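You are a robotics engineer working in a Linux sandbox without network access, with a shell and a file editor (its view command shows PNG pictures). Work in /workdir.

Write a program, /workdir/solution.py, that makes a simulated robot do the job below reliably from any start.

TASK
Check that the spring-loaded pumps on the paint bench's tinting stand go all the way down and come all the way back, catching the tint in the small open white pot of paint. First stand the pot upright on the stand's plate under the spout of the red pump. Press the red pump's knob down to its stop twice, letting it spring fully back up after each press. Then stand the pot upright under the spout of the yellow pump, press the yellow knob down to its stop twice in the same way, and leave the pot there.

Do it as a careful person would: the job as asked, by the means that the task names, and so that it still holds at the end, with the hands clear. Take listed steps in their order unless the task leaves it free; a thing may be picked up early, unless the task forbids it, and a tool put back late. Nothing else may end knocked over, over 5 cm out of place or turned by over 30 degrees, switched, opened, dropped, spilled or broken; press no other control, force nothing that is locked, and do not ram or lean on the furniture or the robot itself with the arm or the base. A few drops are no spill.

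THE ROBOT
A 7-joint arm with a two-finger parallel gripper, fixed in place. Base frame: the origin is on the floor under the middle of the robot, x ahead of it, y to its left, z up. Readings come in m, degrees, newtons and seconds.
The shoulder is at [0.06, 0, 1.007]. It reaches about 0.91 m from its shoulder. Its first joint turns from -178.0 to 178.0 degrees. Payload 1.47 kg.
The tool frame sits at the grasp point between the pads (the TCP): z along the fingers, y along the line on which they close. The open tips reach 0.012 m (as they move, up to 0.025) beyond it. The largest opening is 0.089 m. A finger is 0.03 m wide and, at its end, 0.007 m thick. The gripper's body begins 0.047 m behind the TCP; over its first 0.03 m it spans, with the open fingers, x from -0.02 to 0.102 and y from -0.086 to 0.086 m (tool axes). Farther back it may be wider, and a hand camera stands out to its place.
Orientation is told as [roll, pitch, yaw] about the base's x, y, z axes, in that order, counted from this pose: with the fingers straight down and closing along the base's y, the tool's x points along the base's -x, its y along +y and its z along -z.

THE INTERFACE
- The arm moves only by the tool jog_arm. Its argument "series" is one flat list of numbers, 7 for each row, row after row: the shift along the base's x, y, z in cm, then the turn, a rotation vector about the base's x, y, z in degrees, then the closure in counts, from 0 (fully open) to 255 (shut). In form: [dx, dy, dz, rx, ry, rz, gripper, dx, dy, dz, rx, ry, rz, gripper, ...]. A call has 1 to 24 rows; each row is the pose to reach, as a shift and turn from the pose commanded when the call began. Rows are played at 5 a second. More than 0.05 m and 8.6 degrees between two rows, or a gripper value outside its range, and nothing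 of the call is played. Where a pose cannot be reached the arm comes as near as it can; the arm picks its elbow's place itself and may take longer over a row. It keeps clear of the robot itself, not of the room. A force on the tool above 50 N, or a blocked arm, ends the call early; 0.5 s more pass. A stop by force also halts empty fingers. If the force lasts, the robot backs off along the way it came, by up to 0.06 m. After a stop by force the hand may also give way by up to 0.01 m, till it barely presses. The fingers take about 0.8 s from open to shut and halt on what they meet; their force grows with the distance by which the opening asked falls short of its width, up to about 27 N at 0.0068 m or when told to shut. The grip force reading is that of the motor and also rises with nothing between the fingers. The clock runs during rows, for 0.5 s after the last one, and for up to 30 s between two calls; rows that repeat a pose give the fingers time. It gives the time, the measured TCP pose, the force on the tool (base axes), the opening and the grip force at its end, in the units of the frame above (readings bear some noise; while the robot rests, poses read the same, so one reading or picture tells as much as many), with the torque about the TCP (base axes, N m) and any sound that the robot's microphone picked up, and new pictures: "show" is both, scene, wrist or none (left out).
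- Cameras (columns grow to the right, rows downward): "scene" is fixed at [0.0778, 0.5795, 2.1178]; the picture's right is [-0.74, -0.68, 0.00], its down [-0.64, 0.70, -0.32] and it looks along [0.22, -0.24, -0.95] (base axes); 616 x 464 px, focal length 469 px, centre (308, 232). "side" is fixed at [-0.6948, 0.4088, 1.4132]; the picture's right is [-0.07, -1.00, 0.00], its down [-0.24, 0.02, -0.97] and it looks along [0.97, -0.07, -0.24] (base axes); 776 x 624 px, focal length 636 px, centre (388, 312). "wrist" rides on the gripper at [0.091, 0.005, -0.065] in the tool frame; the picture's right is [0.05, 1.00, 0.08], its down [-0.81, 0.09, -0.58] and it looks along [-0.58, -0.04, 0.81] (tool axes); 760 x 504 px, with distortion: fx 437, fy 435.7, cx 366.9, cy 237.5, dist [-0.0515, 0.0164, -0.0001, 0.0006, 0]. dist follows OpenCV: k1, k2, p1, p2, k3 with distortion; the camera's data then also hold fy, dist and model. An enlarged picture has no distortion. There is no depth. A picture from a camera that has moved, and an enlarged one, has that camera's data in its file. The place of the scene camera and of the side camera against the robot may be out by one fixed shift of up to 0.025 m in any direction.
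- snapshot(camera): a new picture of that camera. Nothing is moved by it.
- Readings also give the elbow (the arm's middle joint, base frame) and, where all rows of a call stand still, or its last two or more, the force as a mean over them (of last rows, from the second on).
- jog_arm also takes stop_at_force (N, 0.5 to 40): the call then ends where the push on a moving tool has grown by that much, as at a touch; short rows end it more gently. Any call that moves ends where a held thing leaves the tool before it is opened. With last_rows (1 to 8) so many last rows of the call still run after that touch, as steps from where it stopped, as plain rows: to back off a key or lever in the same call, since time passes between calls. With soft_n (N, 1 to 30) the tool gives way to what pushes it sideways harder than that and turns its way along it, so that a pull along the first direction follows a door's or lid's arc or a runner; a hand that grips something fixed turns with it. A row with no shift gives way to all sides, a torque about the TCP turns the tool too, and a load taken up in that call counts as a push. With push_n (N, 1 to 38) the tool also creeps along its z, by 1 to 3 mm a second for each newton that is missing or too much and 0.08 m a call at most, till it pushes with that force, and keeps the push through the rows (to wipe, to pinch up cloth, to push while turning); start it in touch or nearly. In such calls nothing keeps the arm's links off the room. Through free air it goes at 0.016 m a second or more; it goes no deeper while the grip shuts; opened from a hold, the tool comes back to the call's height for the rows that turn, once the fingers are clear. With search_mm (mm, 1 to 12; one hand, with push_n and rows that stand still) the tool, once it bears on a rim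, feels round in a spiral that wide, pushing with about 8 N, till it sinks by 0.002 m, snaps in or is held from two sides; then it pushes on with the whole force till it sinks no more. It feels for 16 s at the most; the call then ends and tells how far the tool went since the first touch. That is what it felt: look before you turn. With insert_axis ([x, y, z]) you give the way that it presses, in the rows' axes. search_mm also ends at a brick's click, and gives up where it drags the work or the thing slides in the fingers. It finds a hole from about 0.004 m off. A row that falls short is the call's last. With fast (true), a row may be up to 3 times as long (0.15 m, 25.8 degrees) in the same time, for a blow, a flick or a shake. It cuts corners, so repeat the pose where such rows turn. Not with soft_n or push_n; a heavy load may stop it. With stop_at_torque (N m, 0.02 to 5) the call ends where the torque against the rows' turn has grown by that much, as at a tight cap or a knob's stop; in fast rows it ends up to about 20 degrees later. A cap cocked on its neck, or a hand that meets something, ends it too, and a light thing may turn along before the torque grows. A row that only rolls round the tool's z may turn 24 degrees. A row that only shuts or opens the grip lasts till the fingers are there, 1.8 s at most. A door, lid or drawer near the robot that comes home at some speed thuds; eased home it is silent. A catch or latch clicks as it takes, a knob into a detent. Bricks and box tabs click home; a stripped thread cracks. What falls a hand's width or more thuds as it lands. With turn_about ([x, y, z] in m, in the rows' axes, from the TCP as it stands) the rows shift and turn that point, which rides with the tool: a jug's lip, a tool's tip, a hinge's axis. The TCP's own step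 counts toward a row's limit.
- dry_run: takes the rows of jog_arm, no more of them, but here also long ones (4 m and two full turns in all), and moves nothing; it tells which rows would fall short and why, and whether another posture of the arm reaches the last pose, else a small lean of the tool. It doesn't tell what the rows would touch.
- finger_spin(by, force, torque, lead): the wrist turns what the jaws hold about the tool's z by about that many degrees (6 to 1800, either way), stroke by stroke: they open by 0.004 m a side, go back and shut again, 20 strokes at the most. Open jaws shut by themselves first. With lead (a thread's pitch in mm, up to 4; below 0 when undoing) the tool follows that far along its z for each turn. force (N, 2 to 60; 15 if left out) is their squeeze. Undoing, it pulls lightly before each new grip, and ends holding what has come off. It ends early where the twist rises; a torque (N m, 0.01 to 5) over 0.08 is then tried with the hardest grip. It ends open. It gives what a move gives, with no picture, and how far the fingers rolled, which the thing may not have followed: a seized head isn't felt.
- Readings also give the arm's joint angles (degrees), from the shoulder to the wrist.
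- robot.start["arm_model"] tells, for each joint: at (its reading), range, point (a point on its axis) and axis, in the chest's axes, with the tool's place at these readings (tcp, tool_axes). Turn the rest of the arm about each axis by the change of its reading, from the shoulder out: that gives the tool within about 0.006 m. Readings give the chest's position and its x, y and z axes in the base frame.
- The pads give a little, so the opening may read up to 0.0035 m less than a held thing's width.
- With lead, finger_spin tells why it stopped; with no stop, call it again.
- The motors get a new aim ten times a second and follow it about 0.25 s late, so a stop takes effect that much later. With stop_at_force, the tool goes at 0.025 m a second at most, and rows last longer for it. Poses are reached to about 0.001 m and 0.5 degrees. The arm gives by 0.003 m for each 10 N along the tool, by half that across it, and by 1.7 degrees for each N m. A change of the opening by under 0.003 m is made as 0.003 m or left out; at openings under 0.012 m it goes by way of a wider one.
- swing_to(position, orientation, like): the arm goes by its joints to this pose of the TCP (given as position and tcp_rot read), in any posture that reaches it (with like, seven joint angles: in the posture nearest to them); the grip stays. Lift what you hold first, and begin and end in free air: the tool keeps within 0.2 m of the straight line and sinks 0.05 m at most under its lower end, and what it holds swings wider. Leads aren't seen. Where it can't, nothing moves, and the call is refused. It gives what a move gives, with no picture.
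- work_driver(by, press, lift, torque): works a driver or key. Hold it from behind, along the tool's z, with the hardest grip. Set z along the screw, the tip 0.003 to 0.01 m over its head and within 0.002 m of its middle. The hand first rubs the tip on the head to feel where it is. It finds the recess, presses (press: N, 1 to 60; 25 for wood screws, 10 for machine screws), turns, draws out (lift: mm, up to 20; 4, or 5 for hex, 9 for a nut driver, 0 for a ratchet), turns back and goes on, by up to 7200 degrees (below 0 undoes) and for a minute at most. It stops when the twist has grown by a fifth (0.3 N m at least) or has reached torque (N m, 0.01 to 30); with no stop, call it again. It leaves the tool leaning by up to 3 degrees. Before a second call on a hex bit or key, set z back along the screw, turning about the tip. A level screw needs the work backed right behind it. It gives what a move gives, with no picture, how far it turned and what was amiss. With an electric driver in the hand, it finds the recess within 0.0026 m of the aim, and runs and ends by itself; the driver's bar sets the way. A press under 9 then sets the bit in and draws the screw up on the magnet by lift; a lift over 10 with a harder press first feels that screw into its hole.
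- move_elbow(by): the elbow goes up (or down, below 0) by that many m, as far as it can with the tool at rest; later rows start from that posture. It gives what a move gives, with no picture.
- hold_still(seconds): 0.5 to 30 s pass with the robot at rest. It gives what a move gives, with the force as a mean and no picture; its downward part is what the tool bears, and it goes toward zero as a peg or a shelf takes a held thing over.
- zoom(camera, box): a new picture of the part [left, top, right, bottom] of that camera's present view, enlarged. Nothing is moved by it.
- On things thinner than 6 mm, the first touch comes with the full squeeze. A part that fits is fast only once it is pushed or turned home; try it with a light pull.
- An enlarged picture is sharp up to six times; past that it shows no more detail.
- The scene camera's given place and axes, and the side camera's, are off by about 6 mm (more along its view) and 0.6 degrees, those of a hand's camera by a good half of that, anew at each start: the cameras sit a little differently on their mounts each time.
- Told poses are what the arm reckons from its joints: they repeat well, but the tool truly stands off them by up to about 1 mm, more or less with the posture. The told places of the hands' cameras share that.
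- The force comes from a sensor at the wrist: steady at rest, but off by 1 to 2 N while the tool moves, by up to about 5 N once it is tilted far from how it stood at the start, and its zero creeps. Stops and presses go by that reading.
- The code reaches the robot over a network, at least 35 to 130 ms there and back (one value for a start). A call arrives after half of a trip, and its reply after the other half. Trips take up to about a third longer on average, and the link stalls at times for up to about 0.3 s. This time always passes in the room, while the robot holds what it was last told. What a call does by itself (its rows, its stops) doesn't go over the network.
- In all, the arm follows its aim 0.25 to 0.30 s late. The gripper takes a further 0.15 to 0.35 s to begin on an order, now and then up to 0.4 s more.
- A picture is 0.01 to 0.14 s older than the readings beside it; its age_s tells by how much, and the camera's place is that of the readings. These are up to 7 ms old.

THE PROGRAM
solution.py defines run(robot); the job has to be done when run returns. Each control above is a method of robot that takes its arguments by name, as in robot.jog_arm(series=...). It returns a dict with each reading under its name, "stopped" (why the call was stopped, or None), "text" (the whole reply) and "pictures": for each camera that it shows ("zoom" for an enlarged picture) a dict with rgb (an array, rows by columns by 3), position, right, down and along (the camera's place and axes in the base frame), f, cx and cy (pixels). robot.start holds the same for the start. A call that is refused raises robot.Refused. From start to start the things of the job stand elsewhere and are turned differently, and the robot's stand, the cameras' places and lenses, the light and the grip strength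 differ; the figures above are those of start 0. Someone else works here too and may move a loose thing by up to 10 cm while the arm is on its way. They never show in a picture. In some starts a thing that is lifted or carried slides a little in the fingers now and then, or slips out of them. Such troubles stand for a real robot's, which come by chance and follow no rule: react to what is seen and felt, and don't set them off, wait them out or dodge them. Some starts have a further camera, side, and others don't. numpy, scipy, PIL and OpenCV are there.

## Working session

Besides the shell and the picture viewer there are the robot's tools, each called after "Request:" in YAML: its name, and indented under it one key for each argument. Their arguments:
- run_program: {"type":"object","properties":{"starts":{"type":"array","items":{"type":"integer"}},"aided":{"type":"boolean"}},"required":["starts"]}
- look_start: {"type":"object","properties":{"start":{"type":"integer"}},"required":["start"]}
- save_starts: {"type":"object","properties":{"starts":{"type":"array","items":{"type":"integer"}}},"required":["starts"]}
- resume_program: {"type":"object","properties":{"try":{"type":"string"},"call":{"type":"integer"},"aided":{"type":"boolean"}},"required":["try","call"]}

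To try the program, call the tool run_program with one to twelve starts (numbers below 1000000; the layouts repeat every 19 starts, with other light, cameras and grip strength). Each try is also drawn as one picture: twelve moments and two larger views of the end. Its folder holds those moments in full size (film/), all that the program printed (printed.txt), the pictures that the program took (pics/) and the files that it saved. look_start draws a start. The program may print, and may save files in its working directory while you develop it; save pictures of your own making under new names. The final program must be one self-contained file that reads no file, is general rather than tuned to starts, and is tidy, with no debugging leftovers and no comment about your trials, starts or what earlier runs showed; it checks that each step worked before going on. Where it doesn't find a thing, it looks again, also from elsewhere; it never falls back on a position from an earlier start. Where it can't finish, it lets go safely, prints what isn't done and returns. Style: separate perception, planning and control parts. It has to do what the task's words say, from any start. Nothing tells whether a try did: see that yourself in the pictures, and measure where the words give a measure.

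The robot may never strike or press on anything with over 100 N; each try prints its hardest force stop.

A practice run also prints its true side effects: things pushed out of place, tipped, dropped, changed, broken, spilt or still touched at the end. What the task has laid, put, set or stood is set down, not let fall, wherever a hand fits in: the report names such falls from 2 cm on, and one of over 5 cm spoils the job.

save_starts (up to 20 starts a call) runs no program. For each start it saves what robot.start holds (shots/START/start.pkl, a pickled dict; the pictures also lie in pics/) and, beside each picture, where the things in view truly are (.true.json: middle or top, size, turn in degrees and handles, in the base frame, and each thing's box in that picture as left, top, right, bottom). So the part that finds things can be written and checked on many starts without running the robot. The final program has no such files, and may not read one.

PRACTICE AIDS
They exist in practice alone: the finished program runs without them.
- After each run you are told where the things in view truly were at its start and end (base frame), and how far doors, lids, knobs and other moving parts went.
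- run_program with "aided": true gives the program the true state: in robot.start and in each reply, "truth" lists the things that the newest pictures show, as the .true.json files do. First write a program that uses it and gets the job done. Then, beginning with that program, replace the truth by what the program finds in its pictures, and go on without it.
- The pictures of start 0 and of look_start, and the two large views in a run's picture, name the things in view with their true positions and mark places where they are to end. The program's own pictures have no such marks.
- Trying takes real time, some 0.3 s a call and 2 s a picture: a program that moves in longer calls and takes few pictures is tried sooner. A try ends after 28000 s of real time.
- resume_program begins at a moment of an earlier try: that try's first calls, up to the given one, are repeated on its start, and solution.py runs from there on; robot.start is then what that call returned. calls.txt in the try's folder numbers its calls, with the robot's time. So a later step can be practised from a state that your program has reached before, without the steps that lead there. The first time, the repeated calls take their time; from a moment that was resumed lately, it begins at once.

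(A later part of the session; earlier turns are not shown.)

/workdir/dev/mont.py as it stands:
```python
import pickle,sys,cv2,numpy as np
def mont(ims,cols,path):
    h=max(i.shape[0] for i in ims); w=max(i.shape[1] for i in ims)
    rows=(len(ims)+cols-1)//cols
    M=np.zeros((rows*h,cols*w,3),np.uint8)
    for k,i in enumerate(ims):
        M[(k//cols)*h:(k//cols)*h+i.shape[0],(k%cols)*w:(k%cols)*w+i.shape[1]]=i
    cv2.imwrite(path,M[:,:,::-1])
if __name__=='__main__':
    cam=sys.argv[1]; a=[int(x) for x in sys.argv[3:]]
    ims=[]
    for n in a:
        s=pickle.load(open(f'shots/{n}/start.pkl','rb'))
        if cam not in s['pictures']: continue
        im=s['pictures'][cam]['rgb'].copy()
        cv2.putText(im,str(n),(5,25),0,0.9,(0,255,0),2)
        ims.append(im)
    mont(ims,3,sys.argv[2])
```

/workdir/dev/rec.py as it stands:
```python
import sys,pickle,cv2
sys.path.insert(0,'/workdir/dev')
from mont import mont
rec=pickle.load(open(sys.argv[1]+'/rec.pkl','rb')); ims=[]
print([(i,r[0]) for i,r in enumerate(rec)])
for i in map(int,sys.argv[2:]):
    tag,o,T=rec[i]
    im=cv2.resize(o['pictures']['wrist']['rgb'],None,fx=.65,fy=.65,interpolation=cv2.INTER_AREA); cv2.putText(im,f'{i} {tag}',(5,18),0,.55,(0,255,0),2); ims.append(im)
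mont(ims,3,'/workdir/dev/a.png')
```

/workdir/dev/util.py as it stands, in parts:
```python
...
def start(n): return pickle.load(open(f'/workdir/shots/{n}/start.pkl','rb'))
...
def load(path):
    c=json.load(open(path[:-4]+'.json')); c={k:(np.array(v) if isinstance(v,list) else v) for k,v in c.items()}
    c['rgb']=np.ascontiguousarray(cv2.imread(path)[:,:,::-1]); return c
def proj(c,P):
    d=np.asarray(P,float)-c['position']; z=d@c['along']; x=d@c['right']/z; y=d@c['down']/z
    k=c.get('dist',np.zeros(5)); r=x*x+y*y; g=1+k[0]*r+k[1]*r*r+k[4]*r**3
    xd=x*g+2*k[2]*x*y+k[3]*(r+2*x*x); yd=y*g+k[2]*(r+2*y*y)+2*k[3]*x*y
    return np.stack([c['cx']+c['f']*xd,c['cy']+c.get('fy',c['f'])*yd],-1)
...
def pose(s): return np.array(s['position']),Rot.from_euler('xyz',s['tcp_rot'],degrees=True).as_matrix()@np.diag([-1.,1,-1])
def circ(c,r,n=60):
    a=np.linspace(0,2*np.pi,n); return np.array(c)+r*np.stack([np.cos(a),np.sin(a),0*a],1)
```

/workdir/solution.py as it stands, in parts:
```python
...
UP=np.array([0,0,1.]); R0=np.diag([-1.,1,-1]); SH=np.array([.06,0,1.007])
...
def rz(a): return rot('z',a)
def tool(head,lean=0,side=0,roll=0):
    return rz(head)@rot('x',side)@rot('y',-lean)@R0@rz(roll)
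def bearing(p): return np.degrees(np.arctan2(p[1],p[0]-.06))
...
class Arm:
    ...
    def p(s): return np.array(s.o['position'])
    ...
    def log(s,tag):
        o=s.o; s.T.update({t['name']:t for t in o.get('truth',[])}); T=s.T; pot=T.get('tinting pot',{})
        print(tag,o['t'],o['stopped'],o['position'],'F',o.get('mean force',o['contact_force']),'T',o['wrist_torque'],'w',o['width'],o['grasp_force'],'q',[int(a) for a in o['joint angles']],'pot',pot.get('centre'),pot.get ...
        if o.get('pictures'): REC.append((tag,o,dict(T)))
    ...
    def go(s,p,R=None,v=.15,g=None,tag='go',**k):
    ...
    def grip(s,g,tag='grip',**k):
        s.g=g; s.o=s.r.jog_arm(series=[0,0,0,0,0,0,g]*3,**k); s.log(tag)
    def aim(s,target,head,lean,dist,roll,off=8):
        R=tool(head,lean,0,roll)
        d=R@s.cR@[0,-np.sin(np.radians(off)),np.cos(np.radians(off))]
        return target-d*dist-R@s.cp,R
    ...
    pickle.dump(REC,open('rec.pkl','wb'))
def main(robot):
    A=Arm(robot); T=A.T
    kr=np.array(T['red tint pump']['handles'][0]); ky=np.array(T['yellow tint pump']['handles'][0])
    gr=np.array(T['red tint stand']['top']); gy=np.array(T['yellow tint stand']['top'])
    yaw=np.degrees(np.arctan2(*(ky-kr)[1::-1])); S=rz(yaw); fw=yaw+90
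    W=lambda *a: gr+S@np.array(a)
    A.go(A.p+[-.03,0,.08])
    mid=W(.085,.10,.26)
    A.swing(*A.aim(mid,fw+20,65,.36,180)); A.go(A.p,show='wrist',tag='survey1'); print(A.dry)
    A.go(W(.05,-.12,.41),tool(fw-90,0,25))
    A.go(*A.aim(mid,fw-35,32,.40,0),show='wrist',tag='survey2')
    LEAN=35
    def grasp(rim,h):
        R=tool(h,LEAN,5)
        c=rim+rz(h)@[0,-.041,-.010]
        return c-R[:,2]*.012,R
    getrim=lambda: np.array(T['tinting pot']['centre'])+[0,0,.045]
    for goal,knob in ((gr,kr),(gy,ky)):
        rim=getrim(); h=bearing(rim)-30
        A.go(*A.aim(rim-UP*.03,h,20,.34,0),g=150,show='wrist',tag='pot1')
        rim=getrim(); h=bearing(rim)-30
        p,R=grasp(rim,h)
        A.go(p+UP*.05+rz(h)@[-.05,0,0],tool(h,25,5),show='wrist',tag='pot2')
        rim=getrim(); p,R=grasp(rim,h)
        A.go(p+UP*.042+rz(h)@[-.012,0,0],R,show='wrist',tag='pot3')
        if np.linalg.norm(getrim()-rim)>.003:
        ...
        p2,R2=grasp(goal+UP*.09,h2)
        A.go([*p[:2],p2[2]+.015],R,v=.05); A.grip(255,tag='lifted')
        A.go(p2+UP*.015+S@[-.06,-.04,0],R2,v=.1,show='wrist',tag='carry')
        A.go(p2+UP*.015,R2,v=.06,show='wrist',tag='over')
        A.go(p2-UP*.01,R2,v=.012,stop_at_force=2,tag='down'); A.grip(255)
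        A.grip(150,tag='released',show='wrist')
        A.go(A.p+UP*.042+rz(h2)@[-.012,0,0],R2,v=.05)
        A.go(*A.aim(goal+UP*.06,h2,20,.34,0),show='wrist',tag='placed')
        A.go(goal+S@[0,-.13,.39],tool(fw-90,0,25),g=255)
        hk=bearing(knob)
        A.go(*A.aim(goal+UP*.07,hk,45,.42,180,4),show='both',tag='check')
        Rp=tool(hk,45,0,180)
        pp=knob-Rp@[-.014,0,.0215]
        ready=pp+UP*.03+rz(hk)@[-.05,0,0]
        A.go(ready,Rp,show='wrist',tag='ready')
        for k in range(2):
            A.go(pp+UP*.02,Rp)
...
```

View /workdir/dev/a.png

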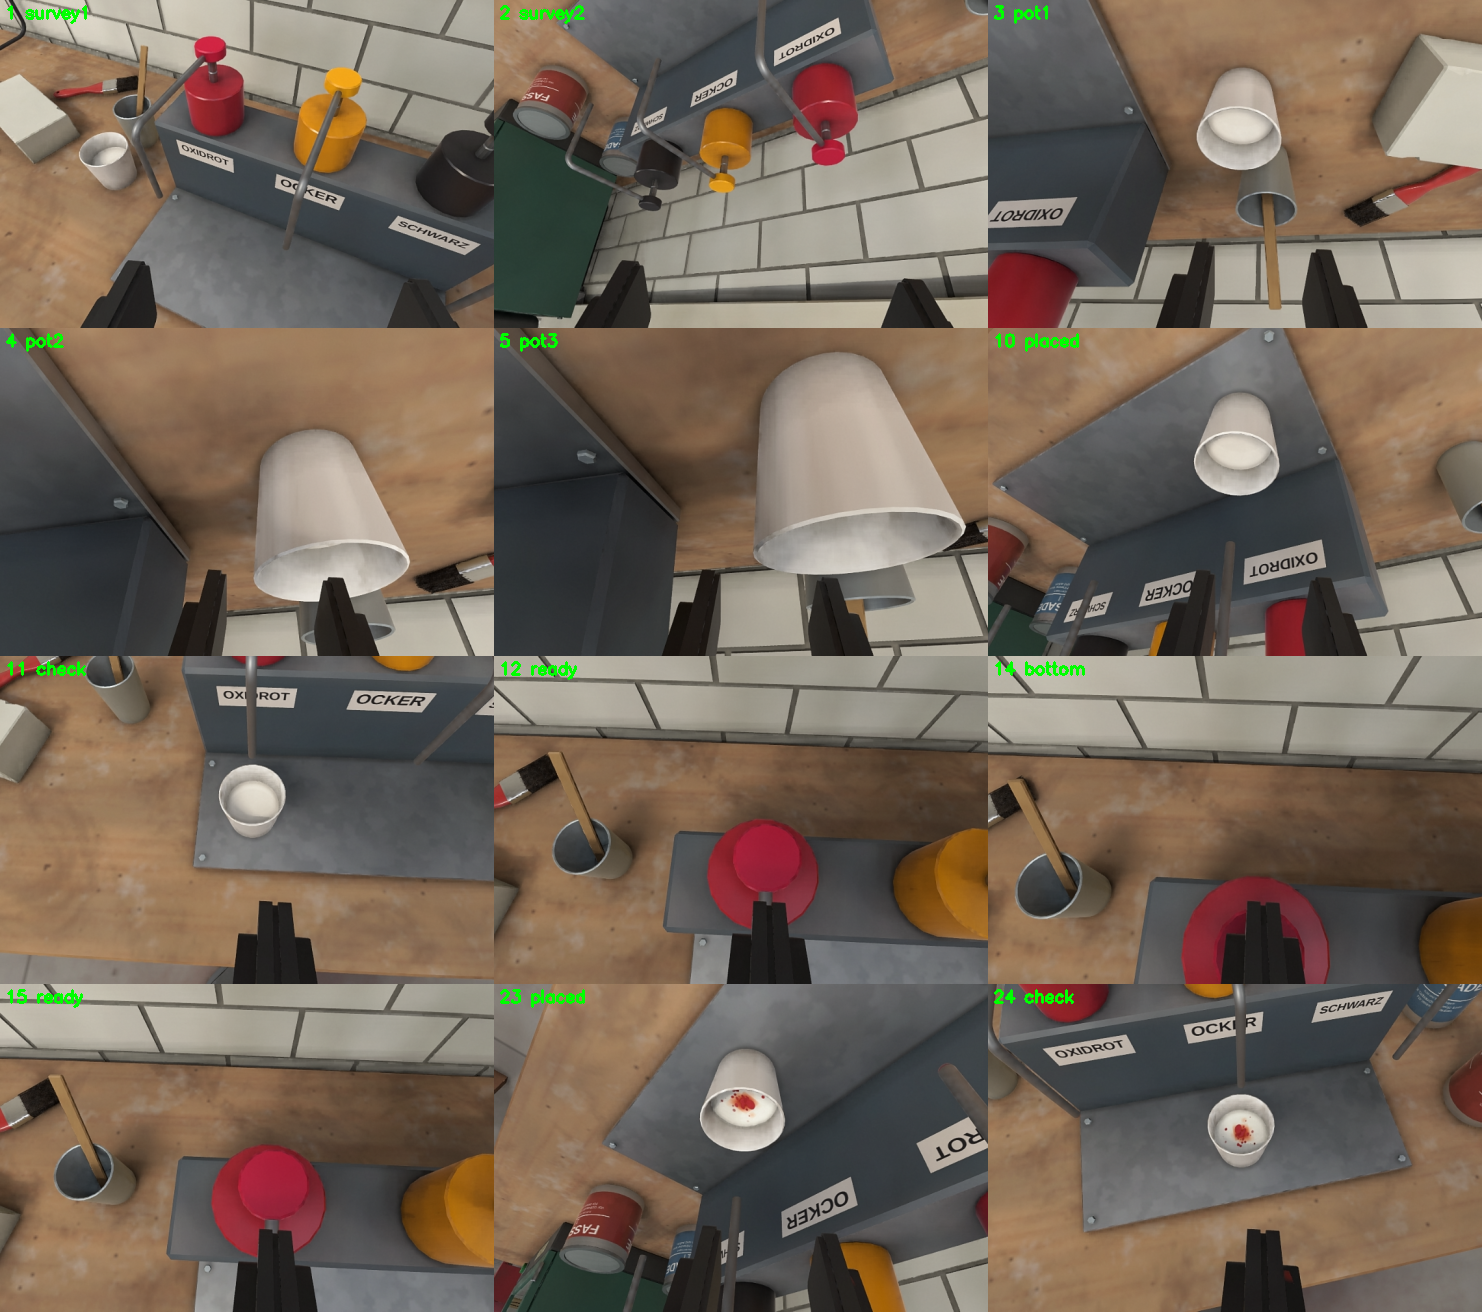

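```bash
cd /workdir; python3 - <<'E'
import sys,pickle,cv2,numpy as np
sys.path.insert(0,'/workdir/dev')
from mont import mont
ims=[]
for d in ('runs/006_start3','runs/006_start10'):
  rec=pickle.load(open(d+'/rec.pkl','rb'))
  for i in (11,15,16,18,19,22,23,24,25,28):
    tag,o,T=rec[i]
    im=o['pictures']['wrist']['rgb'][290:,220:600]; im=(255*(im/255.)**.6).astype(np.uint8).copy(); cv2.putText(im,f'{i} {tag}',(5,18),0,.55,(0,255,0),2); ims.append(im)
mont(ims,5,'/workdir/dev/a.png')
E
sed -E 's/ T \[[^]]*\]//; s/, /,/g; s/None//; s/\[\]$//; s/-0\.0,/0,/g' runs/006_start3/printed.txt | grep -v '^press' | sed -n '36,56p' | cut -c1-170
```

```text
   off by [-0.0016  0.001   0.0237]
bottom 97.5  [0.4751,-0.5139,1.2168] F [-0.13,4.19,36.73] w 0.0 21.8 q [-2,8,-52,91,13,36,-8] pot [0.376,-0.394,0.938] 0 [0.013,0,-0.0] 
grip 98.7  [0.4751,-0.5139,1.2168] F [-0.1,4.1,36.74] w 0.0 22.3 q [-2,8,-52,91,13,36,-8] pot [0.376,-0.394,0.938] 0 [0.013,0,-0.0] 
go 101.5  [0.4773,-0.5155,1.2284] F [-1.7,2.5,5.9] w 0.0 22.1 q [-6,13,-51,81,15,48,-8] pot [0.376,-0.394,0.938] 0 [0.0023,0,-0.0] 
   off by [ 0.0006 -0.0006 -0.0297]
ready 102.8  [0.4466,-0.4765,1.2529] F [-0.8,0.0,-0.2] w 0.0 22.8 q [3,-3,-52,92,-4,45,2] pot [0.376,-0.394,0.938] 0 [0,0,-0.0] 
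   off by [ 0.0014 -0.0005 -0.0052]
go 107.0  [0.2937,-0.2964,1.2828] F [0.6,0.1,-0.2] w 0.0 22.7 q [9,-38,-30,97,-30,92,-66] pot [0.376,-0.394,0.938] 0 [0,0,-0.0] 
pot1 110.1  [0.3784,-0.2921,1.1883] F [-0.1,0.4,-0.3] w 0.0368 0.1 q [27,-27,-42,101,-37,90,-115] pot [0.376,-0.394,0.938] 0 [0,0,-0.0] 
pot2 112.5  [0.3263,-0.3445,1.0325] F [-0.2,0.3,-0.3] w 0.0368 0.0 q [16,-44,-50,134,-55,65,-108] pot [0.376,-0.394,0.938] 0 [0,0,-0.0] 
pot3 113.7  [0.3314,-0.3813,1.0254] F [-0.3,0.3,-0.1] w 0.0368 0.0 q [14,-41,-53,137,-68,56,-101] pot [0.376,-0.394,0.938] 0 [0,0,-0.0] 
go 116.1  [0.3339,-0.3936,0.9831] F [-0.3,0.2,-0.1] w 0.0368 0.0 q [17,-37,-61,139,-72,48,-98] pot [0.376,-0.394,0.938] 0 [0,0,-0.0] 
gripped 117.9  [0.334,-0.3936,0.9834] F [0.07,0.19,0.38] w 0.0088 27.9 q [17,-37,-61,138,-72,48,-98] pot [0.375,-0.391,0.939] 1 [0,0,-0.0] 
go 119.1  [0.3337,-0.3935,0.9965] F [-0.3,0.3,-3.5] w 0.0088 28.2 q [16,-37,-59,138,-71,50,-99] pot [0.375,-0.392,0.952] 1 [0,0,-0.0] 
lifted 120.3  [0.3337,-0.3938,0.9972] F [-0.2,0.24,-3.45] w 0.0088 27.8 q [16,-37,-59,138,-71,50,-99] pot [0.374,-0.392,0.953] 1 [0,0,-0.0] 
carry 122.7  [0.2274,-0.4218,0.9977] F [-0.5,0.4,-3.4] w 0.0088 27.7 q [2,-42,-54,141,-72,58,-92] pot [0.267,-0.433,0.953] 1 [0,0,-0.0] 
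over 125.4  [0.2065,-0.4916,0.9975] F [-0.3,0.2,-3.3] w 0.0088 27.7 q [9,-38,-68,131,-74,52,-99] pot [0.246,-0.502,0.953] 1 [0,0,-0.0] 
down 128.2 stopped in row 11: the force on the tool changed by as much as was asked; the commanded pose now lies on the row's line,as far along as the tool got [0.2069,-0
   off by [0.     0.0002 0.0106]
grip 129.4  [0.2069,-0.4913,0.9836] F [-0.09,0.39,-3.4] w 0.0088 27.9 q [10,-37,-70,132,-75,51,-97] pot [0.246,-0.503,0.939] 1 [0,0,-0.0] 
released 131.2  [0.2073,-0.4909,0.9835] F [-0.18,0.26,-0.9] w 0.0364 0.1 q [10,-37,-70,132,-75,51,-97] pot [0.246,-0.503,0.938] 0 [0,0,-0.0] 
```

View /workdir/dev/a.png

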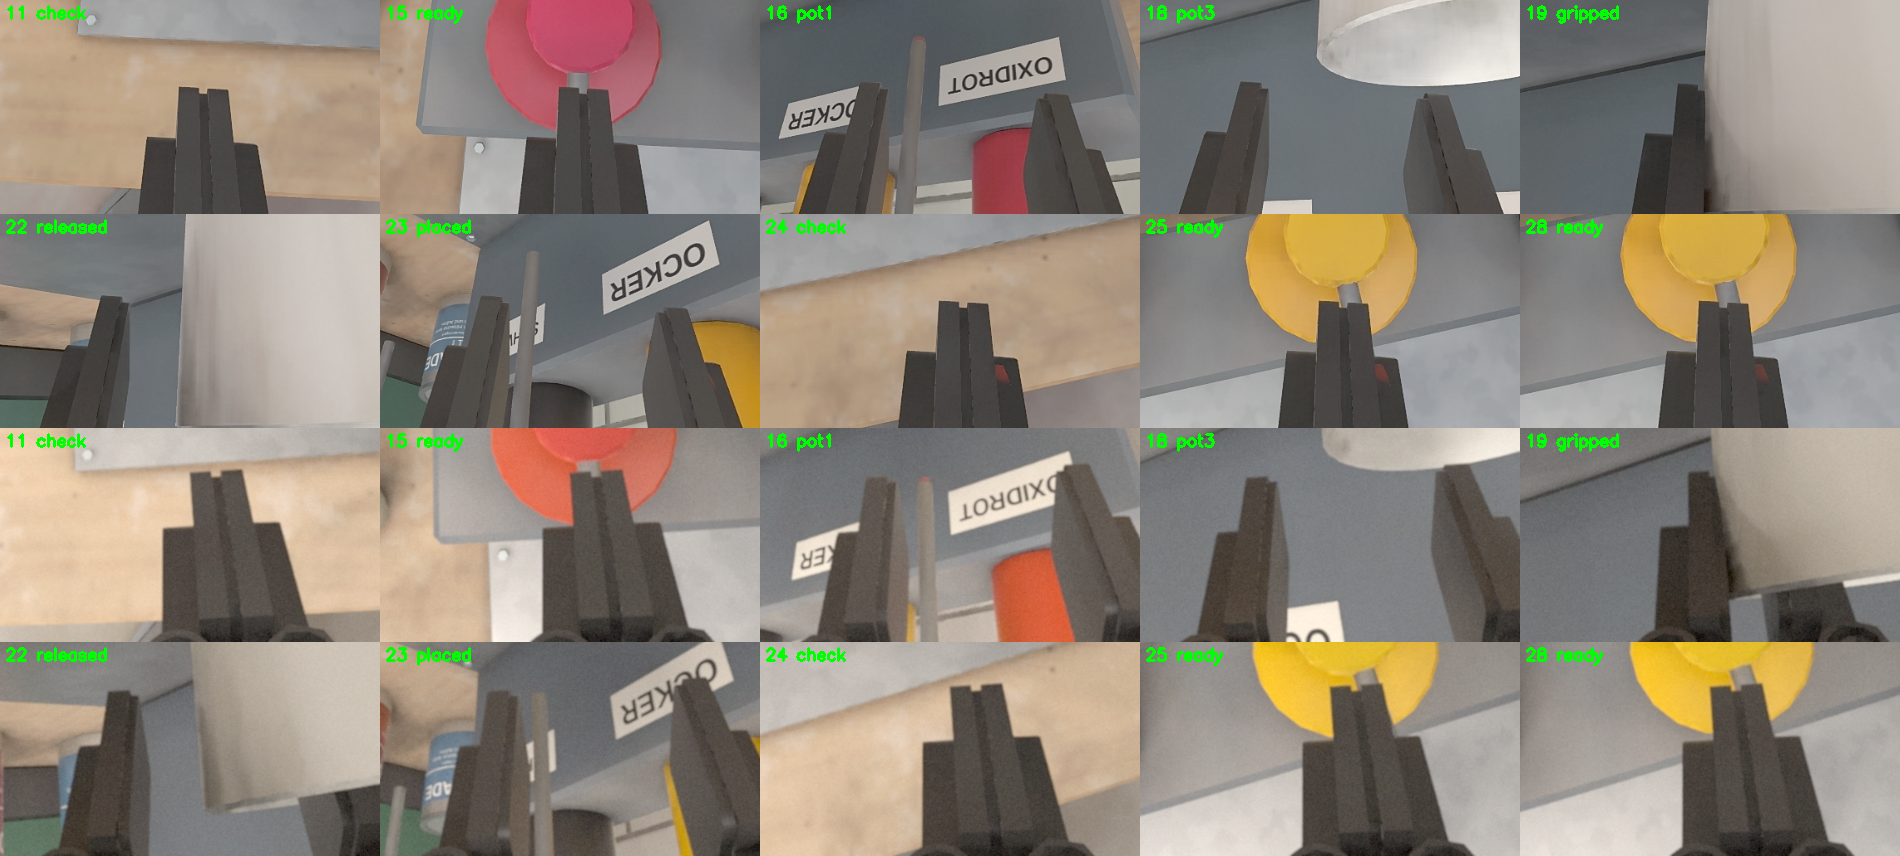

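```bash
cd /workdir; python3 - <<'E'
import sys,os; sys.path.insert(0,'dev')
from util import *
exec(open('solution.py').read().split('REC=[]')[0])
ns=sorted(int(x) for x in os.listdir('shots'))
M=[]
for n in ns:
    s=start(n); c=s['pictures']['wrist']; p,R=pose(s)
    M.append((R.T@(c['position']-p),R.T@np.array([c['right'],c['down'],c['along']]).T,{k:c[k] for k in('f','fy','cx','cy','dist')}))
P=np.vstack([circ([0,0,.09],.045,12),circ([0,0,0],.037,12),circ([0,.16,.31],.02,12),circ([0,.16,.255],.04,12),circ([0,.16,.185],.04,12)])
res=[]
for head in (70,80,90,100,110):
 for lean in (30,40,50,60):
  for roll in (90,110,130,150):
   for dist in (.36,.4):
    for off in (4,8):
     mm=[];fm=[]
     for cp,cR,k in M[::3]:
        R=tool(head,lean,0,roll); d=R@cR@[0,-np.sin(np.radians(off)),np.cos(np.radians(off))]
        C=np.array([0,.08,.19])-d*dist; W=R@cR; p=C-R@cp
        c=dict(k,position=C,right=W[:,0],down=W[:,1],along=W[:,2]); uv=proj(c,P)
        mm.append(min(uv.min(),(np.array([760,504])-uv).min()))
        f=proj(c,p+np.array([[.015,0,.022],[.015,.01,.01],[.015,-.01,.01],[.015,.03,-.02],[.015,-.03,-.02],[.015,.015,-.005],[.015,-.015,-.005]])@R.T)
        fm.append(np.linalg.norm(uv[:,None]-f,axis=2).min()-35)
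     wr=p-R[:,2]*.247
     res.append((round(min(min(mm),min(fm))),head,lean,roll,dist,off,C.round(2),p.round(2),np.linalg.norm(wr-[0,-.5,.11]).round(2)))
for r in sorted(res,key=lambda r:-r[0])[:12]: print(r)
for r in sorted([r for r in res if r[3]>=130 and r[2]<=50],key=lambda r:-r[0])[:6]: print(r)
E
```

```text
(78, 80, 40, 90, 0.36, 8, array([-0.2 , -0.08,  0.44]), array([-0.1 , -0.06,  0.38]), np.float64(0.56))
(75, 80, 50, 90, 0.36, 8, array([-0.21, -0.12,  0.4 ]), array([-0.11, -0.09,  0.35]), np.float64(0.48))
(74, 80, 40, 90, 0.4, 8, array([-0.22, -0.1 ,  0.47]), array([-0.13, -0.08,  0.41]), np.float64(0.58))
(72, 80, 50, 90, 0.4, 8, array([-0.23, -0.15,  0.43]), array([-0.13, -0.11,  0.38]), np.float64(0.5))
(68, 80, 30, 90, 0.36, 8, array([-0.19, -0.04,  0.47]), array([-0.1 , -0.02,  0.41]), np.float64(0.63))
(66, 70, 40, 90, 0.4, 8, array([-0.25, -0.06,  0.47]), array([-0.15, -0.05,  0.41]), np.float64(0.61))
(66, 90, 40, 90, 0.36, 8, array([-0.17, -0.12,  0.44]), array([-0.08, -0.08,  0.38]), np.float64(0.54))
(66, 90, 50, 90, 0.36, 8, array([-0.17, -0.16,  0.4 ]), array([-0.08, -0.11,  0.35]), np.float64(0.46))
(65, 70, 30, 90, 0.4, 8, array([-0.23, -0.01,  0.5 ]), array([-0.14, -0.02,  0.44]), np.float64(0.68))
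(65, 80, 60, 90, 0.4, 8, array([-0.24, -0.18,  0.38]), array([-0.14, -0.14,  0.34]), np.float64(0.42))
(65, 90, 50, 90, 0.4, 8, array([-0.19, -0.18,  0.43]), array([-0.1 , -0.13,  0.38]), np.float64(0.47))
(64, 70, 30, 90, 0.36, 8, array([-0.21, -0.  ,  0.47]), array([-0.12, -0.01,  0.41]), np.float64(0.66))
(39, 110, 30, 130, 0.36, 8, array([-0.1 , -0.02,  0.52]), array([-0.03, -0.01,  0.43]), np.float64(0.65))
(39, 110, 30, 130, 0.4, 8, array([-0.11, -0.03,  0.56]), array([-0.04, -0.02,  0.47]), np.float64(0.68))
(30, 110, 40, 130, 0.36, 8, array([-0.08, -0.07,  0.51]), array([-0.01, -0.05,  0.42]), np.float64(0.58))
(30, 110, 40, 130, 0.4, 8, array([-0.09, -0.09,  0.54]), array([-0.02, -0.07,  0.45]), np.float64(0.6))
(26, 100, 30, 130, 0.36, 8, array([-0.11,  0.  ,  0.52]), array([-0.04, -0.01,  0.43]), np.float64(0.65))
(26, 100, 30, 130, 0.4, 8, array([-0.12, -0.01,  0.56]), array([-0.06, -0.02,  0.47]), np.float64(0.68))
```

```bash
cd /workdir; python3 - <<'E'
s=open('solution.py').read()
a=s.index("    A.go(A.p+[-.03,0,.08])"); b=s.index("    LEAN=35")
s=s[:a]+'''    A.go(A.p+[0,0,.07])
    mid=W(.085,.08,.25)
    b=(bearing(A.p)+fw)/2
    A.go(SH+rz(b)@[.28,0,.29],tool(b,10,0,90 if A.o['joint angles'][6]<0 else 270))
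    A.go(*A.aim(mid,fw+10,58,.35,180),show='wrist',tag='survey1')
    A.go(*A.aim(mid,fw,48,.37,90),show='wrist',tag='survey2')
    A.go(W(-.05,-.16,.36),tool(fw-35,15))
'''+s[b:]
a=s.index("        A.go(goal+S@[0,-.13,.39],tool(fw-90,0,25),g=255)")
s=s[:a]+'''        chk=A.aim(goal+S@[0,.08,.19],fw,42,.37,90)
        A.go(goal+S@[-.06,-.14,.37],tool(fw-35,15))
        A.go(*chk,g=255,show='both',tag='check')
        hk=bearing(knob)
        for lean in range(16,50,4):
            Rp=tool(hk,lean,0,180); pp=knob-Rp@[-.014,0,.0215]
            d=pp+UP*.035+rz(hk)@[.005,0,0]-A.p; w=Rot.from_matrix(Rp@A.R.T).as_rotvec(degrees=True)
            if 'would fall short' not in robot.dry_run(series=[*map(float,d*100),*map(float,w),255]): break
        print('lean',lean)
        A.go(pp+UP*.025,Rp,tag='hover',show='wrist')
        A.go(pp+UP*.004,Rp)
        for n in (5,12,20,28,34,38):
            A.o=robot.jog_arm(series=[0,0,0,0,0,0,255]*10,push_n=n,insert_axis=[0,0,-1]); A.log('push%d'%n)
        print(A.o['text'])
        A.go(A.p+UP*.05,Rp,v=.03)
        A.go(pp+UP*.025,Rp,v=.03)
        A.go(*chk,show='wrist',tag='check')
        if knob is kr:
            for t in (3,5,10,20):
                robot.hold_still(seconds=t); A.grip(255,show='wrist',tag='drip')
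            A.go(goal+S@[-.06,-.14,.37],tool(fw-35,15))
'''
open('solution.py','w').write(s)
E
```

```text
(no output)
```

Request:
run_program:
  starts: [12,13]
  aided: true

```text
start 12: the program ran to its end; ended at 196 s after 110 calls; force stops 0; side effects: tinter red was pressed out of turn; tinter yellow was pressed out of turn; picture: runs/007_start12/film.png
truly, at the start (base frame, m): tinting pot middle [0.172, 0.323, 0.918], turned 177.0 degrees; red tint stand top [0.328, 0.374, 0.888], turned -48.0 degrees; red tint pump middle [0.412, 0.449, 1.178], slid to -0.0 (shut 0.0, open 0.013); yellow tint stand top [0.441, 0.247, 0.888], turned -48.0 degrees; yellow tint pump middle [0.525, 0.322, 1.178], slid to -0.0 (shut 0.0, open 0.013); black tint pump middle [0.638, 0.195, 1.178], slid to -0.0 (shut 0.0, open 0.013)
truly, at the end (base frame, m): tinting pot middle [0.438, 0.245, 0.933], turned 148.0 degrees; red tint stand top [0.328, 0.374, 0.888], turned -48.0 degrees; red tint pump middle [0.412, 0.449, 1.178], slid to -0.0 (shut 0.0, open 0.013); yellow tint stand top [0.441, 0.247, 0.888], turned -48.0 degrees; yellow tint pump middle [0.525, 0.322, 1.178], slid to -0.0 (shut 0.0, open 0.013); black tint pump middle [0.638, 0.195, 1.178], slid to -0.0 (shut 0.0, open 0.013)
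truly, parts that move: red tint pump slides from 0 (shut) to 13 (open) mm: -0 at the start, -0 to 13 on the way, -0 at the end; yellow tint pump slides from 0 (shut) to 13 (open) mm: -0 at the start, -0 to 13 on the way, -0 at the end; black tint pump slides from 0 (shut) to 13 (open) mm: -0 at the start, -0 to -0 on the way, -0 at the end
 122, 8, 63, -96] pot [0.438, 0.245, 0.933] 0 [-0.0, -0.0, -0.0] []
lean 20
hover 169.2 None [0.5655, 0.3575, 1.2471] F [0.7, -0.5, 0.1] T [0.06, 0.1, 0.04] w 0.0 22.3 q [23, 29, 25, 37, -15, 95, 4] pot [0.438, 0.245, 0.933] 0 [-0.0, -0.0, -0.0] []
go 170.4 None [0.5657, 0.3566, 1.2277] F [0.5, -0.3, 0.1] T [0.05, 0.07, 0.04] w 0.0 22.0 q [19, 22, 26, 52, -12, 86, 5] pot [0.438, 0.245, 0.933] 0 [-0.0, -0.0, -0.0] []
push5 173.1 None [0.5656, 0.3568, 1.2244] F [1.76, 0.35, 3.95] T [0.0, 0.02, 0.01] w 0.0 22.0 q [18, 22, 26, 53, -12, 85, 5] pot [0.438, 0.245, 0.933] 0 [-0.0, 0.0018, -0.0] []
push12 175.7 None [0.5655, 0.3568, 1.2205] F [3.46, 1.27, 9.78] T [0.05, 0.03, 0.03] w 0.0 22.0 q [17, 20, 26, 57, -11, 83, 5] pot [0.438, 0.245, 0.933] 0 [-0.0, 0.0055, -0.0] []
push20 178.4 None [0.5653, 0.3565, 1.2161] F [4.93, 1.94, 17.09] T [0.03, 0.04, 0.04] w 0.0 21.8 q [16, 18, 26, 60, -10, 80, 5] pot [0.438, 0.245, 0.933] 0 [-0.0, 0.01, -0.0] []
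push28 181.0 None [0.5647, 0.3564, 1.2131] F [6.37, 2.52, 25.62] T [0.04, -0.01, 0.04] w 0.0 21.7 q [15, 17, 26, 63, -9, 78, 5] pot [0.438, 0.245, 0.933] 0 [-0.0, 0.013, -0.0] []
push34 183.7 None [0.5645, 0.3563, 1.213] F [6.21, 2.1, 32.89] T [-0.01, 0.07, 0.05] w 0.0 22.0 q [15, 16, 26, 64, -9, 77, 5] pot [0.438, 0.245, 0.933] 0 [-0.0, 0.013, -0.0] []
push38 186.3 None [0.5644, 0.3563, 1.213] F [5.57, 1.44, 37.21] T [0.0, 0.07, 0.05] w 0.0 22.4 q [15, 16, 26, 65, -9, 77, 5] pot [0.438, 0.245, 0.933] 0 [-0.0, 0.013, -0.0] []
t: 186.3
position: [0.5644, 0.3563, 1.213]
tcp_rot: [0.3, 23.1, -145.0]
contact_force: [5.6, 1.4, 37.9]
mean force: [5.57, 1.44, 37.21]
wrist_torque: [0.0, 0.07, 0.05]
width: 0.0
grasp_force: 22.4
joint angles: [15.5, 16.4, 26.6, 65.2, -9.6, 77.0, 5.0]
elbow: [0.1771, 0.0568, 1.2752]
joints allow a turn about the tool's z of: [170.0, -190.0]
chest position: [-0.0006, -0.0004, 1.007]
chest axes: [[1.0, 0.0, 0.0005], [0.0, 1.0, 0.0004], [-0.0005, -0.0004, 1.0]]
go 189.8 None [0.566, 0.3571, 1.229] F [0.6, -0.3, 0.3] T [0.04, 0.09, 0.04] w 0.0 21.7 q [23, 30, 25, 38, -14, 96, 4] pot [0.438, 0.245, 0.933] 0 [-0.0, -0.0, -0.0] []
   off by [ 0.0016  0.0008 -0.034 ]
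go 191.4 None [0.5657, 0.3564, 1.2481] F [0.5, -0.8, 0.2] T [0.1, 0.07, 0.04] w 0.0 21.5 q [24, 29, 25, 36, -15, 96, 4] pot [0.438, 0.245, 0.933] 0 [-0.0, -0.0, -0.0] []
check 196.0 None [0.3191, 0.2353, 1.2739] F [0.6, -0.2, 0.2] T [0.01, 0.07, 0.07] w 0.0 21.9 q [29, -48, 5, 122, 9, 64, -97] pot [0.438, 0.245, 0.933] 0 [-0.0, -0.0, -0.0] []

start 13: the program ran to its end; ended at 197 s after 116 calls; force stops 0; side effects: tinter red was pressed out of turn; tinter yellow was pressed out of turn; picture: runs/007_start13/film.png
truly, at the start (base frame, m): tinting pot middle [0.655, -0.099, 0.924], turned 17.0 degrees; red tint stand top [0.444, -0.352, 0.894], turned -134.0 degrees; red tint pump middle [0.525, -0.43, 1.184], slid to -0.0 (shut 0.0, open 0.013); yellow tint stand top [0.326, -0.474, 0.894], turned -134.0 degrees; yellow tint pump middle [0.407, -0.553, 1.184], slid to -0.0 (shut 0.0, open 0.013)
truly, at the end (base frame, m): tinting pot middle [0.325, -0.474, 0.939], turned -31.0 degrees; red tint stand top [0.444, -0.352, 0.894], turned -134.0 degrees; red tint pump middle [0.525, -0.43, 1.184], slid to -0.0 (shut 0.0, open 0.013); yellow tint stand top [0.326, -0.474, 0.894], turned -134.0 degrees; yellow tint pump middle [0.407, -0.553, 1.184], slid to -0.0 (shut 0.0, open 0.013); black tint pump middle [0.289, -0.675, 1.184], slid to -0.0 (shut 0.0, open 0.013)
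truly, parts that move: red tint pump slides from 0 (shut) to 13 (open) mm: -0 at the start, -0 to 13 on the way, -0 at the end; yellow tint pump slides from 0 (shut) to 13 (open) mm: -0 at the start, -0 to 13 on the way, -0 at the end; black tint pump slides from 0 (shut) to 13 (open) mm: -0 at the start, -0 to -0 on the way, -0 at the end
-0.0, -0.0] []
push5 173.6 None [0.4408, -0.5843, 1.2294] F [1.58, -1.69, 3.47] T [-0.1, 0.02, -0.07] w 0.0 21.3 q [-42, 23, -21, 59, 11, 61, -4] pot [0.325, -0.474, 0.939] 0 [-0.0, 0.0027, -0.0] []
push12 176.2 None [0.4405, -0.584, 1.2252] F [2.92, -3.14, 9.17] T [-0.15, -0.1, -0.03] w 0.0 22.5 q [-42, 22, -21, 62, 11, 59, -4] pot [0.325, -0.474, 0.939] 0 [-0.0, 0.0069, -0.0] []
push20 178.8 None [0.4403, -0.5836, 1.2196] F [4.28, -5.01, 16.68] T [-0.23, -0.15, -0.03] w 0.0 22.0 q [-41, 20, -21, 66, 10, 55, -4] pot [0.325, -0.474, 0.939] 0 [-0.0, 0.012, -0.0] []
push28 181.3 None [0.44, -0.5832, 1.2186] F [4.97, -4.91, 25.68] T [-0.25, -0.19, -0.04] w 0.0 22.4 q [-40, 19, -21, 68, 10, 53, -4] pot [0.325, -0.474, 0.939] 0 [-0.0, 0.013, -0.0] []
push34 184.4 stopped in row 10: the arm was blocked (hand on something outside); the commanded pose is now the measured one [0.4393, -0.5818, 1.2261] F [4.92, -4.84, 32.7] T [-0.13, 0.05, -0.14] w 0.0 22.0 q [-40, 18, -21, 69, 10, 53, -4] pot [0.325, -0.474, 0.939] 0 [-0.0, 0.0058, -0.0] []
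push38 187.5 stopped in row 10: the arm was blocked (hand on something outside); the commanded pose is now the measured one [0.4382, -0.5804, 1.225] F [1.18, 0.73, 25.66] T [-0.11, -0.18, 0.07] w 0.0 21.7 q [-39, 14, -21, 77, 9, 44, -4] pot [0.325, -0.474, 0.939] 0 [-0.0, 0.0064, -0.0] []
t: 187.5
position: [0.4382, -0.5804, 1.225]
tcp_rot: [-0.5, 44.4, 122.7]
contact_force: [-0.5, -1.0, 8.1]
mean force: [1.18, 0.73, 25.66]
wrist_torque: [-0.11, -0.18, 0.07]
width: 0.0
grasp_force: 21.7
joint angles: [-39.0, 14.9, -21.9, 77.2, 9.2, 44.7, -4.9]
elbow: [0.1433, -0.092, 1.2778]
joints allow a turn about the tool's z of: [190.0, -170.0]
chest position: [-0.0, 0.0001, 1.0071]
chest axes: [[1.0, 0.0, 0.0], [0.0, 1.0, -0.0001], [0.0, 0.0001, 1.0]]
stops so far: 4
stopped in row 10: the arm was blocked (hand on something outside); the commanded pose is now the measured one
go 190.8 None [0.4384, -0.5813, 1.2674] F [0.9, 0.1, -0.8] T [-0.06, 0.06, -0.07] w 0.0 22.7 q [-47, 30, -20, 40, 13, 74, -4] pot [0.325, -0.474, 0.939] 0 [-0.0, -0.0, -0.0] []
   off by [ 0.0002 -0.0009 -0.0076]
go 192.1 None [0.4403, -0.5848, 1.2552] F [0.5, -0.1, -0.6] T [-0.02, 0.02, -0.03] w 0.0 22.9 q [-46, 29, -21, 45, 13, 71, -4] pot [0.325, -0.474, 0.939] 0 [-0.0, -0.0, -0.0] []
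check 196.6 None [0.2909, -0.359, 1.2831] F [1.0, -0.2, -0.7] T [-0.03, 0.05, -0.06] w 0.0 22.0 q [-30, -35, -19, 112, -7, 60, -95] pot [0.325, -0.474, 0.939] 0 [-0.0, -0.0, -0.0] []
```

```bash
cd /workdir; for f in runs/007*/printed.txt; do echo $f; grep -E '^(push|lean|hover|FAIL|MOVED|survey)|short' $f | sed -E 's/ T \[[^]]*\]//; s/, /,/g; s/None//; s/\[\]$//; s/-0\.0,/0,/g' | cut -c1-220; done
```

```text
runs/007_start12/printed.txt
survey1 8.7  [0.3346,0.2258,1.3228] F [-0.3,0.3,0.7] w 0.0888 0.1 q [27,-52,0,126,25,52,-28] pot [0.172,0.323,0.918] 0 [0,0,-0.0] 
survey2 12.6  [0.2486,0.2862,1.3155] F [0.5,0.3,0.1] w 0.0888 0.1 q [43,-49,10,119,-1,62,-77] pot [0.172,0.323,0.918] 0 [0,0,-0.0] 
lean 24
hover 55.2  [0.4498,0.4842,1.2485] F [0.2,-0.2,0.3] w 0.0 20.3 q [30,22,33,51,-15,85,6] pot [0.327,0.372,0.933] 0 [0,0,-0.0] 
push5 59.0  [0.4498,0.4846,1.2251] F [0.91,1.02,4.14] w 0.0 22.0 q [26,18,33,62,-12,77,5] pot [0.327,0.372,0.933] 0 [0.0015,0,-0.0] 
push12 61.7  [0.4496,0.4843,1.2215] F [2.17,1.96,9.71] w 0.0 21.6 q [25,16,33,65,-11,75,5] pot [0.327,0.372,0.933] 0 [0.0049,0,-0.0] 
push20 64.3  [0.4492,0.4841,1.2175] F [3.35,3.0,17.44] w 0.0 22.2 q [25,15,33,68,-11,73,5] pot [0.327,0.372,0.933] 0 [0.0087,0,-0.0] 
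push28 67.0  [0.449,0.4839,1.2133] F [3.4,2.55,25.16] w 0.0 21.9 q [24,14,33,70,-10,71,5] pot [0.327,0.372,0.933] 0 [0.0128,0,-0.0] 
push34 69.6  [0.4488,0.4837,1.2131] F [3.55,1.84,32.75] w 0.0 21.9 q [24,13,33,71,-10,70,5] pot [0.327,0.372,0.933] 0 [0.013,0,-0.0] 
push38 72.3  [0.4487,0.4836,1.2131] F [3.87,1.64,37.14] w 0.0 22.3 q [23,13,33,72,-9,69,4] pot [0.327,0.372,0.933] 0 [0.013,0,-0.0] 
lean 20
hover 169.2  [0.5655,0.3575,1.2471] F [0.7,-0.5,0.1] w 0.0 22.3 q [23,29,25,37,-15,95,4] pot [0.438,0.245,0.933] 0 [0,0,-0.0] 
push5 173.1  [0.5656,0.3568,1.2244] F [1.76,0.35,3.95] w 0.0 22.0 q [18,22,26,53,-12,85,5] pot [0.438,0.245,0.933] 0 [0,0.0018,-0.0] 
push12 175.7  [0.5655,0.3568,1.2205] F [3.46,1.27,9.78] w 0.0 22.0 q [17,20,26,57,-11,83,5] pot [0.438,0.245,0.933] 0 [0,0.0055,-0.0] 
push20 178.4  [0.5653,0.3565,1.2161] F [4.93,1.94,17.09] w 0.0 21.8 q [16,18,26,60,-10,80,5] pot [0.438,0.245,0.933] 0 [0,0.01,-0.0] 
push28 181.0  [0.5647,0.3564,1.2131] F [6.37,2.52,25.62] w 0.0 21.7 q [15,17,26,63,-9,78,5] pot [0.438,0.245,0.933] 0 [0,0.013,-0.0] 
push34 183.7  [0.5645,0.3563,1.213] F [6.21,2.1,32.89] w 0.0 22.0 q [15,16,26,64,-9,77,5] pot [0.438,0.245,0.933] 0 [0,0.013,-0.0] 
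push38 186.3  [0.5644,0.3563,1.213] F [5.57,1.44,37.21] w 0.0 22.4 q [15,16,26,65,-9,77,5] pot [0.438,0.245,0.933] 0 [0,0.013,-0.0] 
runs/007_start13/printed.txt
survey1 8.8  [0.2882,-0.3605,1.3212] F [0.8,0.1,-0.4] w 0.0889 0.2 q [-43,-39,-15,118,17,46,-31] pot [0.655,-0.099,0.924] 0 [0,0,-0.0] 
survey2 12.7  [0.3357,-0.2846,1.3234] F [0.5,-0.2,-0.4] w 0.0889 0.0 q [-30,-40,-8,113,-10,58,-84] pot [0.655,-0.099,0.924] 0 [0,0,-0.0] 
lean 32
hover 57.6  [0.5597,-0.4631,1.255] F [0.5,0.4,-0.4] w 0.0 22.6 q [-40,29,-5,41,3,77,0] pot [0.442,-0.351,0.939] 0 [0,0,-0.0] 
push5 61.3  [0.5593,-0.4633,1.2286] F [1.51,-0.96,3.48] w 0.0 22.2 q [-39,23,-5,56,3,68,-1] pot [0.442,-0.351,0.939] 0 [0.0038,0,-0.0] 
push12 63.9  [0.5589,-0.463,1.2223] F [3.03,-2.13,8.94] w 0.0 21.9 q [-39,21,-5,60,3,65,-1] pot [0.442,-0.351,0.939] 0 [0.0097,0,-0.0] 
push20 66.5  [0.5585,-0.4624,1.2189] F [5.0,-3.6,17.14] w 0.0 22.1 q [-38,19,-5,64,3,62,-1] pot [0.442,-0.351,0.939] 0 [0.013,0,-0.0] 
push28 69.0  [0.5582,-0.4621,1.2187] F [5.32,-4.19,26.24] w 0.0 22.3 q [-38,18,-5,66,2,60,-1] pot [0.442,-0.351,0.939] 0 [0.013,0,-0.0] 
push34 72.1 stopped in row 10: the arm was blocked (hand on something outside); the commanded pose is now the measured one [0.5577,-0.4618,1.2249] F [6.0,-4.79,32.66] w 0.0 22.0 q [-38,17,-6,66,2,59,-1] pot [0.442,-0.351
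push38 75.2 stopped in row 10: the arm was blocked (hand on something outside); the commanded pose is now the measured one [0.556,-0.4604,1.2242] F [2.35,-0.86,25.5] w 0.0 22.4 q [-37,13,-6,75,2,51,-1] pot [0.442,-0.351,
lean 36
hover 169.9  [0.4391,-0.5858,1.2544] F [0.6,-0.1,-0.7] w 0.0 23.0 q [-45,28,-20,47,13,69,-5] pot [0.325,-0.474,0.939] 0 [0,0,-0.0] 
push5 173.6  [0.4408,-0.5843,1.2294] F [1.58,-1.69,3.47] w 0.0 21.3 q [-42,23,-21,59,11,61,-4] pot [0.325,-0.474,0.939] 0 [0,0.0027,-0.0] 
push12 176.2  [0.4405,-0.584,1.2252] F [2.92,-3.14,9.17] w 0.0 22.5 q [-42,22,-21,62,11,59,-4] pot [0.325,-0.474,0.939] 0 [0,0.0069,-0.0] 
push20 178.8  [0.4403,-0.5836,1.2196] F [4.28,-5.01,16.68] w 0.0 22.0 q [-41,20,-21,66,10,55,-4] pot [0.325,-0.474,0.939] 0 [0,0.012,-0.0] 
push28 181.3  [0.44,-0.5832,1.2186] F [4.97,-4.91,25.68] w 0.0 22.4 q [-40,19,-21,68,10,53,-4] pot [0.325,-0.474,0.939] 0 [0,0.013,-0.0] 
push34 184.4 stopped in row 10: the arm was blocked (hand on something outside); the commanded pose is now the measured one [0.4393,-0.5818,1.2261] F [4.92,-4.84,32.7] w 0.0 22.0 q [-40,18,-21,69,10,53,-4] pot [0.325,-0.
push38 187.5 stopped in row 10: the arm was blocked (hand on something outside); the commanded pose is now the measured one [0.4382,-0.5804,1.225] F [1.18,0.73,25.66] w 0.0 21.7 q [-39,14,-21,77,9,44,-4] pot [0.325,-0.47
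```

```bash
cd /workdir; cp solution.py dev/aided.py; grep -n -E ' 16[0-9]\.| 17[0-3]\.' runs/007_start13/calls.txt | tail -8; python3 dev/rec.py runs/007_start13 1 2 11 13 14 15 16 17 26; python3 - <<'E'
s=open('solution.py').read()
a=s.index("def main(robot):")
s=s[:a]+'''def main(robot):
    robot.start['pictures']=robot.snapshot(camera='wrist')['pictures']
    A=Arm(robot); T=A.T; A.g=255
    knob=np.array([0.441,-0.586,1.204]); hk=bearing(knob)
    for lean,el in ((34,0),(45,0),(60,0),(45,.03)):
        Rp=tool(hk,lean,0,180); pp=knob-Rp@[-.014,0,.0215]
        A.go(pp+UP*.02,Rp)
        if el: A.o=robot.move_elbow(by=el)
        A.go(pp+UP*.004,Rp); A.grip(255)
        p0=A.p; q0=np.array(A.o['joint angles']); c=0
        print('X lean',lean,q0,A.o['tcp_rot'])
        for st in [25,10,5,5]+[2]*12:
            c+=st
            A.o=robot.jog_arm(series=[0,0,-st/20,0,0,0,255]+[0,0,-st/10,0,0,0,255]*3); o=A.o
            print('X',c,'err %.1f'%(c-1000*(p0[2]-A.p[2])),o['position'],o.get('mean force'),o['tcp_rot'],np.round(np.array(o['joint angles'])-q0,1),o['stopped'])
            if o['stopped'] or o['contact_force'][2]>41: break
        A.go(A.p+UP*(.015 if A.o['stopped'] else c/1000+.005),Rp,v=.05)
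'''
open('solution.py','w').write(s)
E
```

```text
99:99 165.3 s dry_run
100:100 165.4 s dry_run
101:101 165.5 s dry_run
102:102 165.5 s dry_run
103:103 169.9 s jog_arm
104:104 170.0 s dry_run
105:105 171.0 s jog_arm
106:106 173.6 s jog_arm
[(0, 'start'), (1, 'survey1'), (2, 'survey2'), (3, 'pot1'), (4, 'pot2'), (5, 'pot3'), (6, 'gripped'), (7, 'carry'), (8, 'over'), (9, 'released'), (10, 'placed'), (11, 'check'), (12, 'hover'), (13, 'check'), (14, 'drip'), (15, 'drip'), (16, 'drip'), (17, 'drip'), (18, 'pot1'), (19, 'pot2'), (20, 'pot3'), (21, 'gripped'), (22, 'carry'), (23, 'over'), (24, 'released'), (25, 'placed'), (26, 'check'), (27, 'hover'), (28, 'check')]
```

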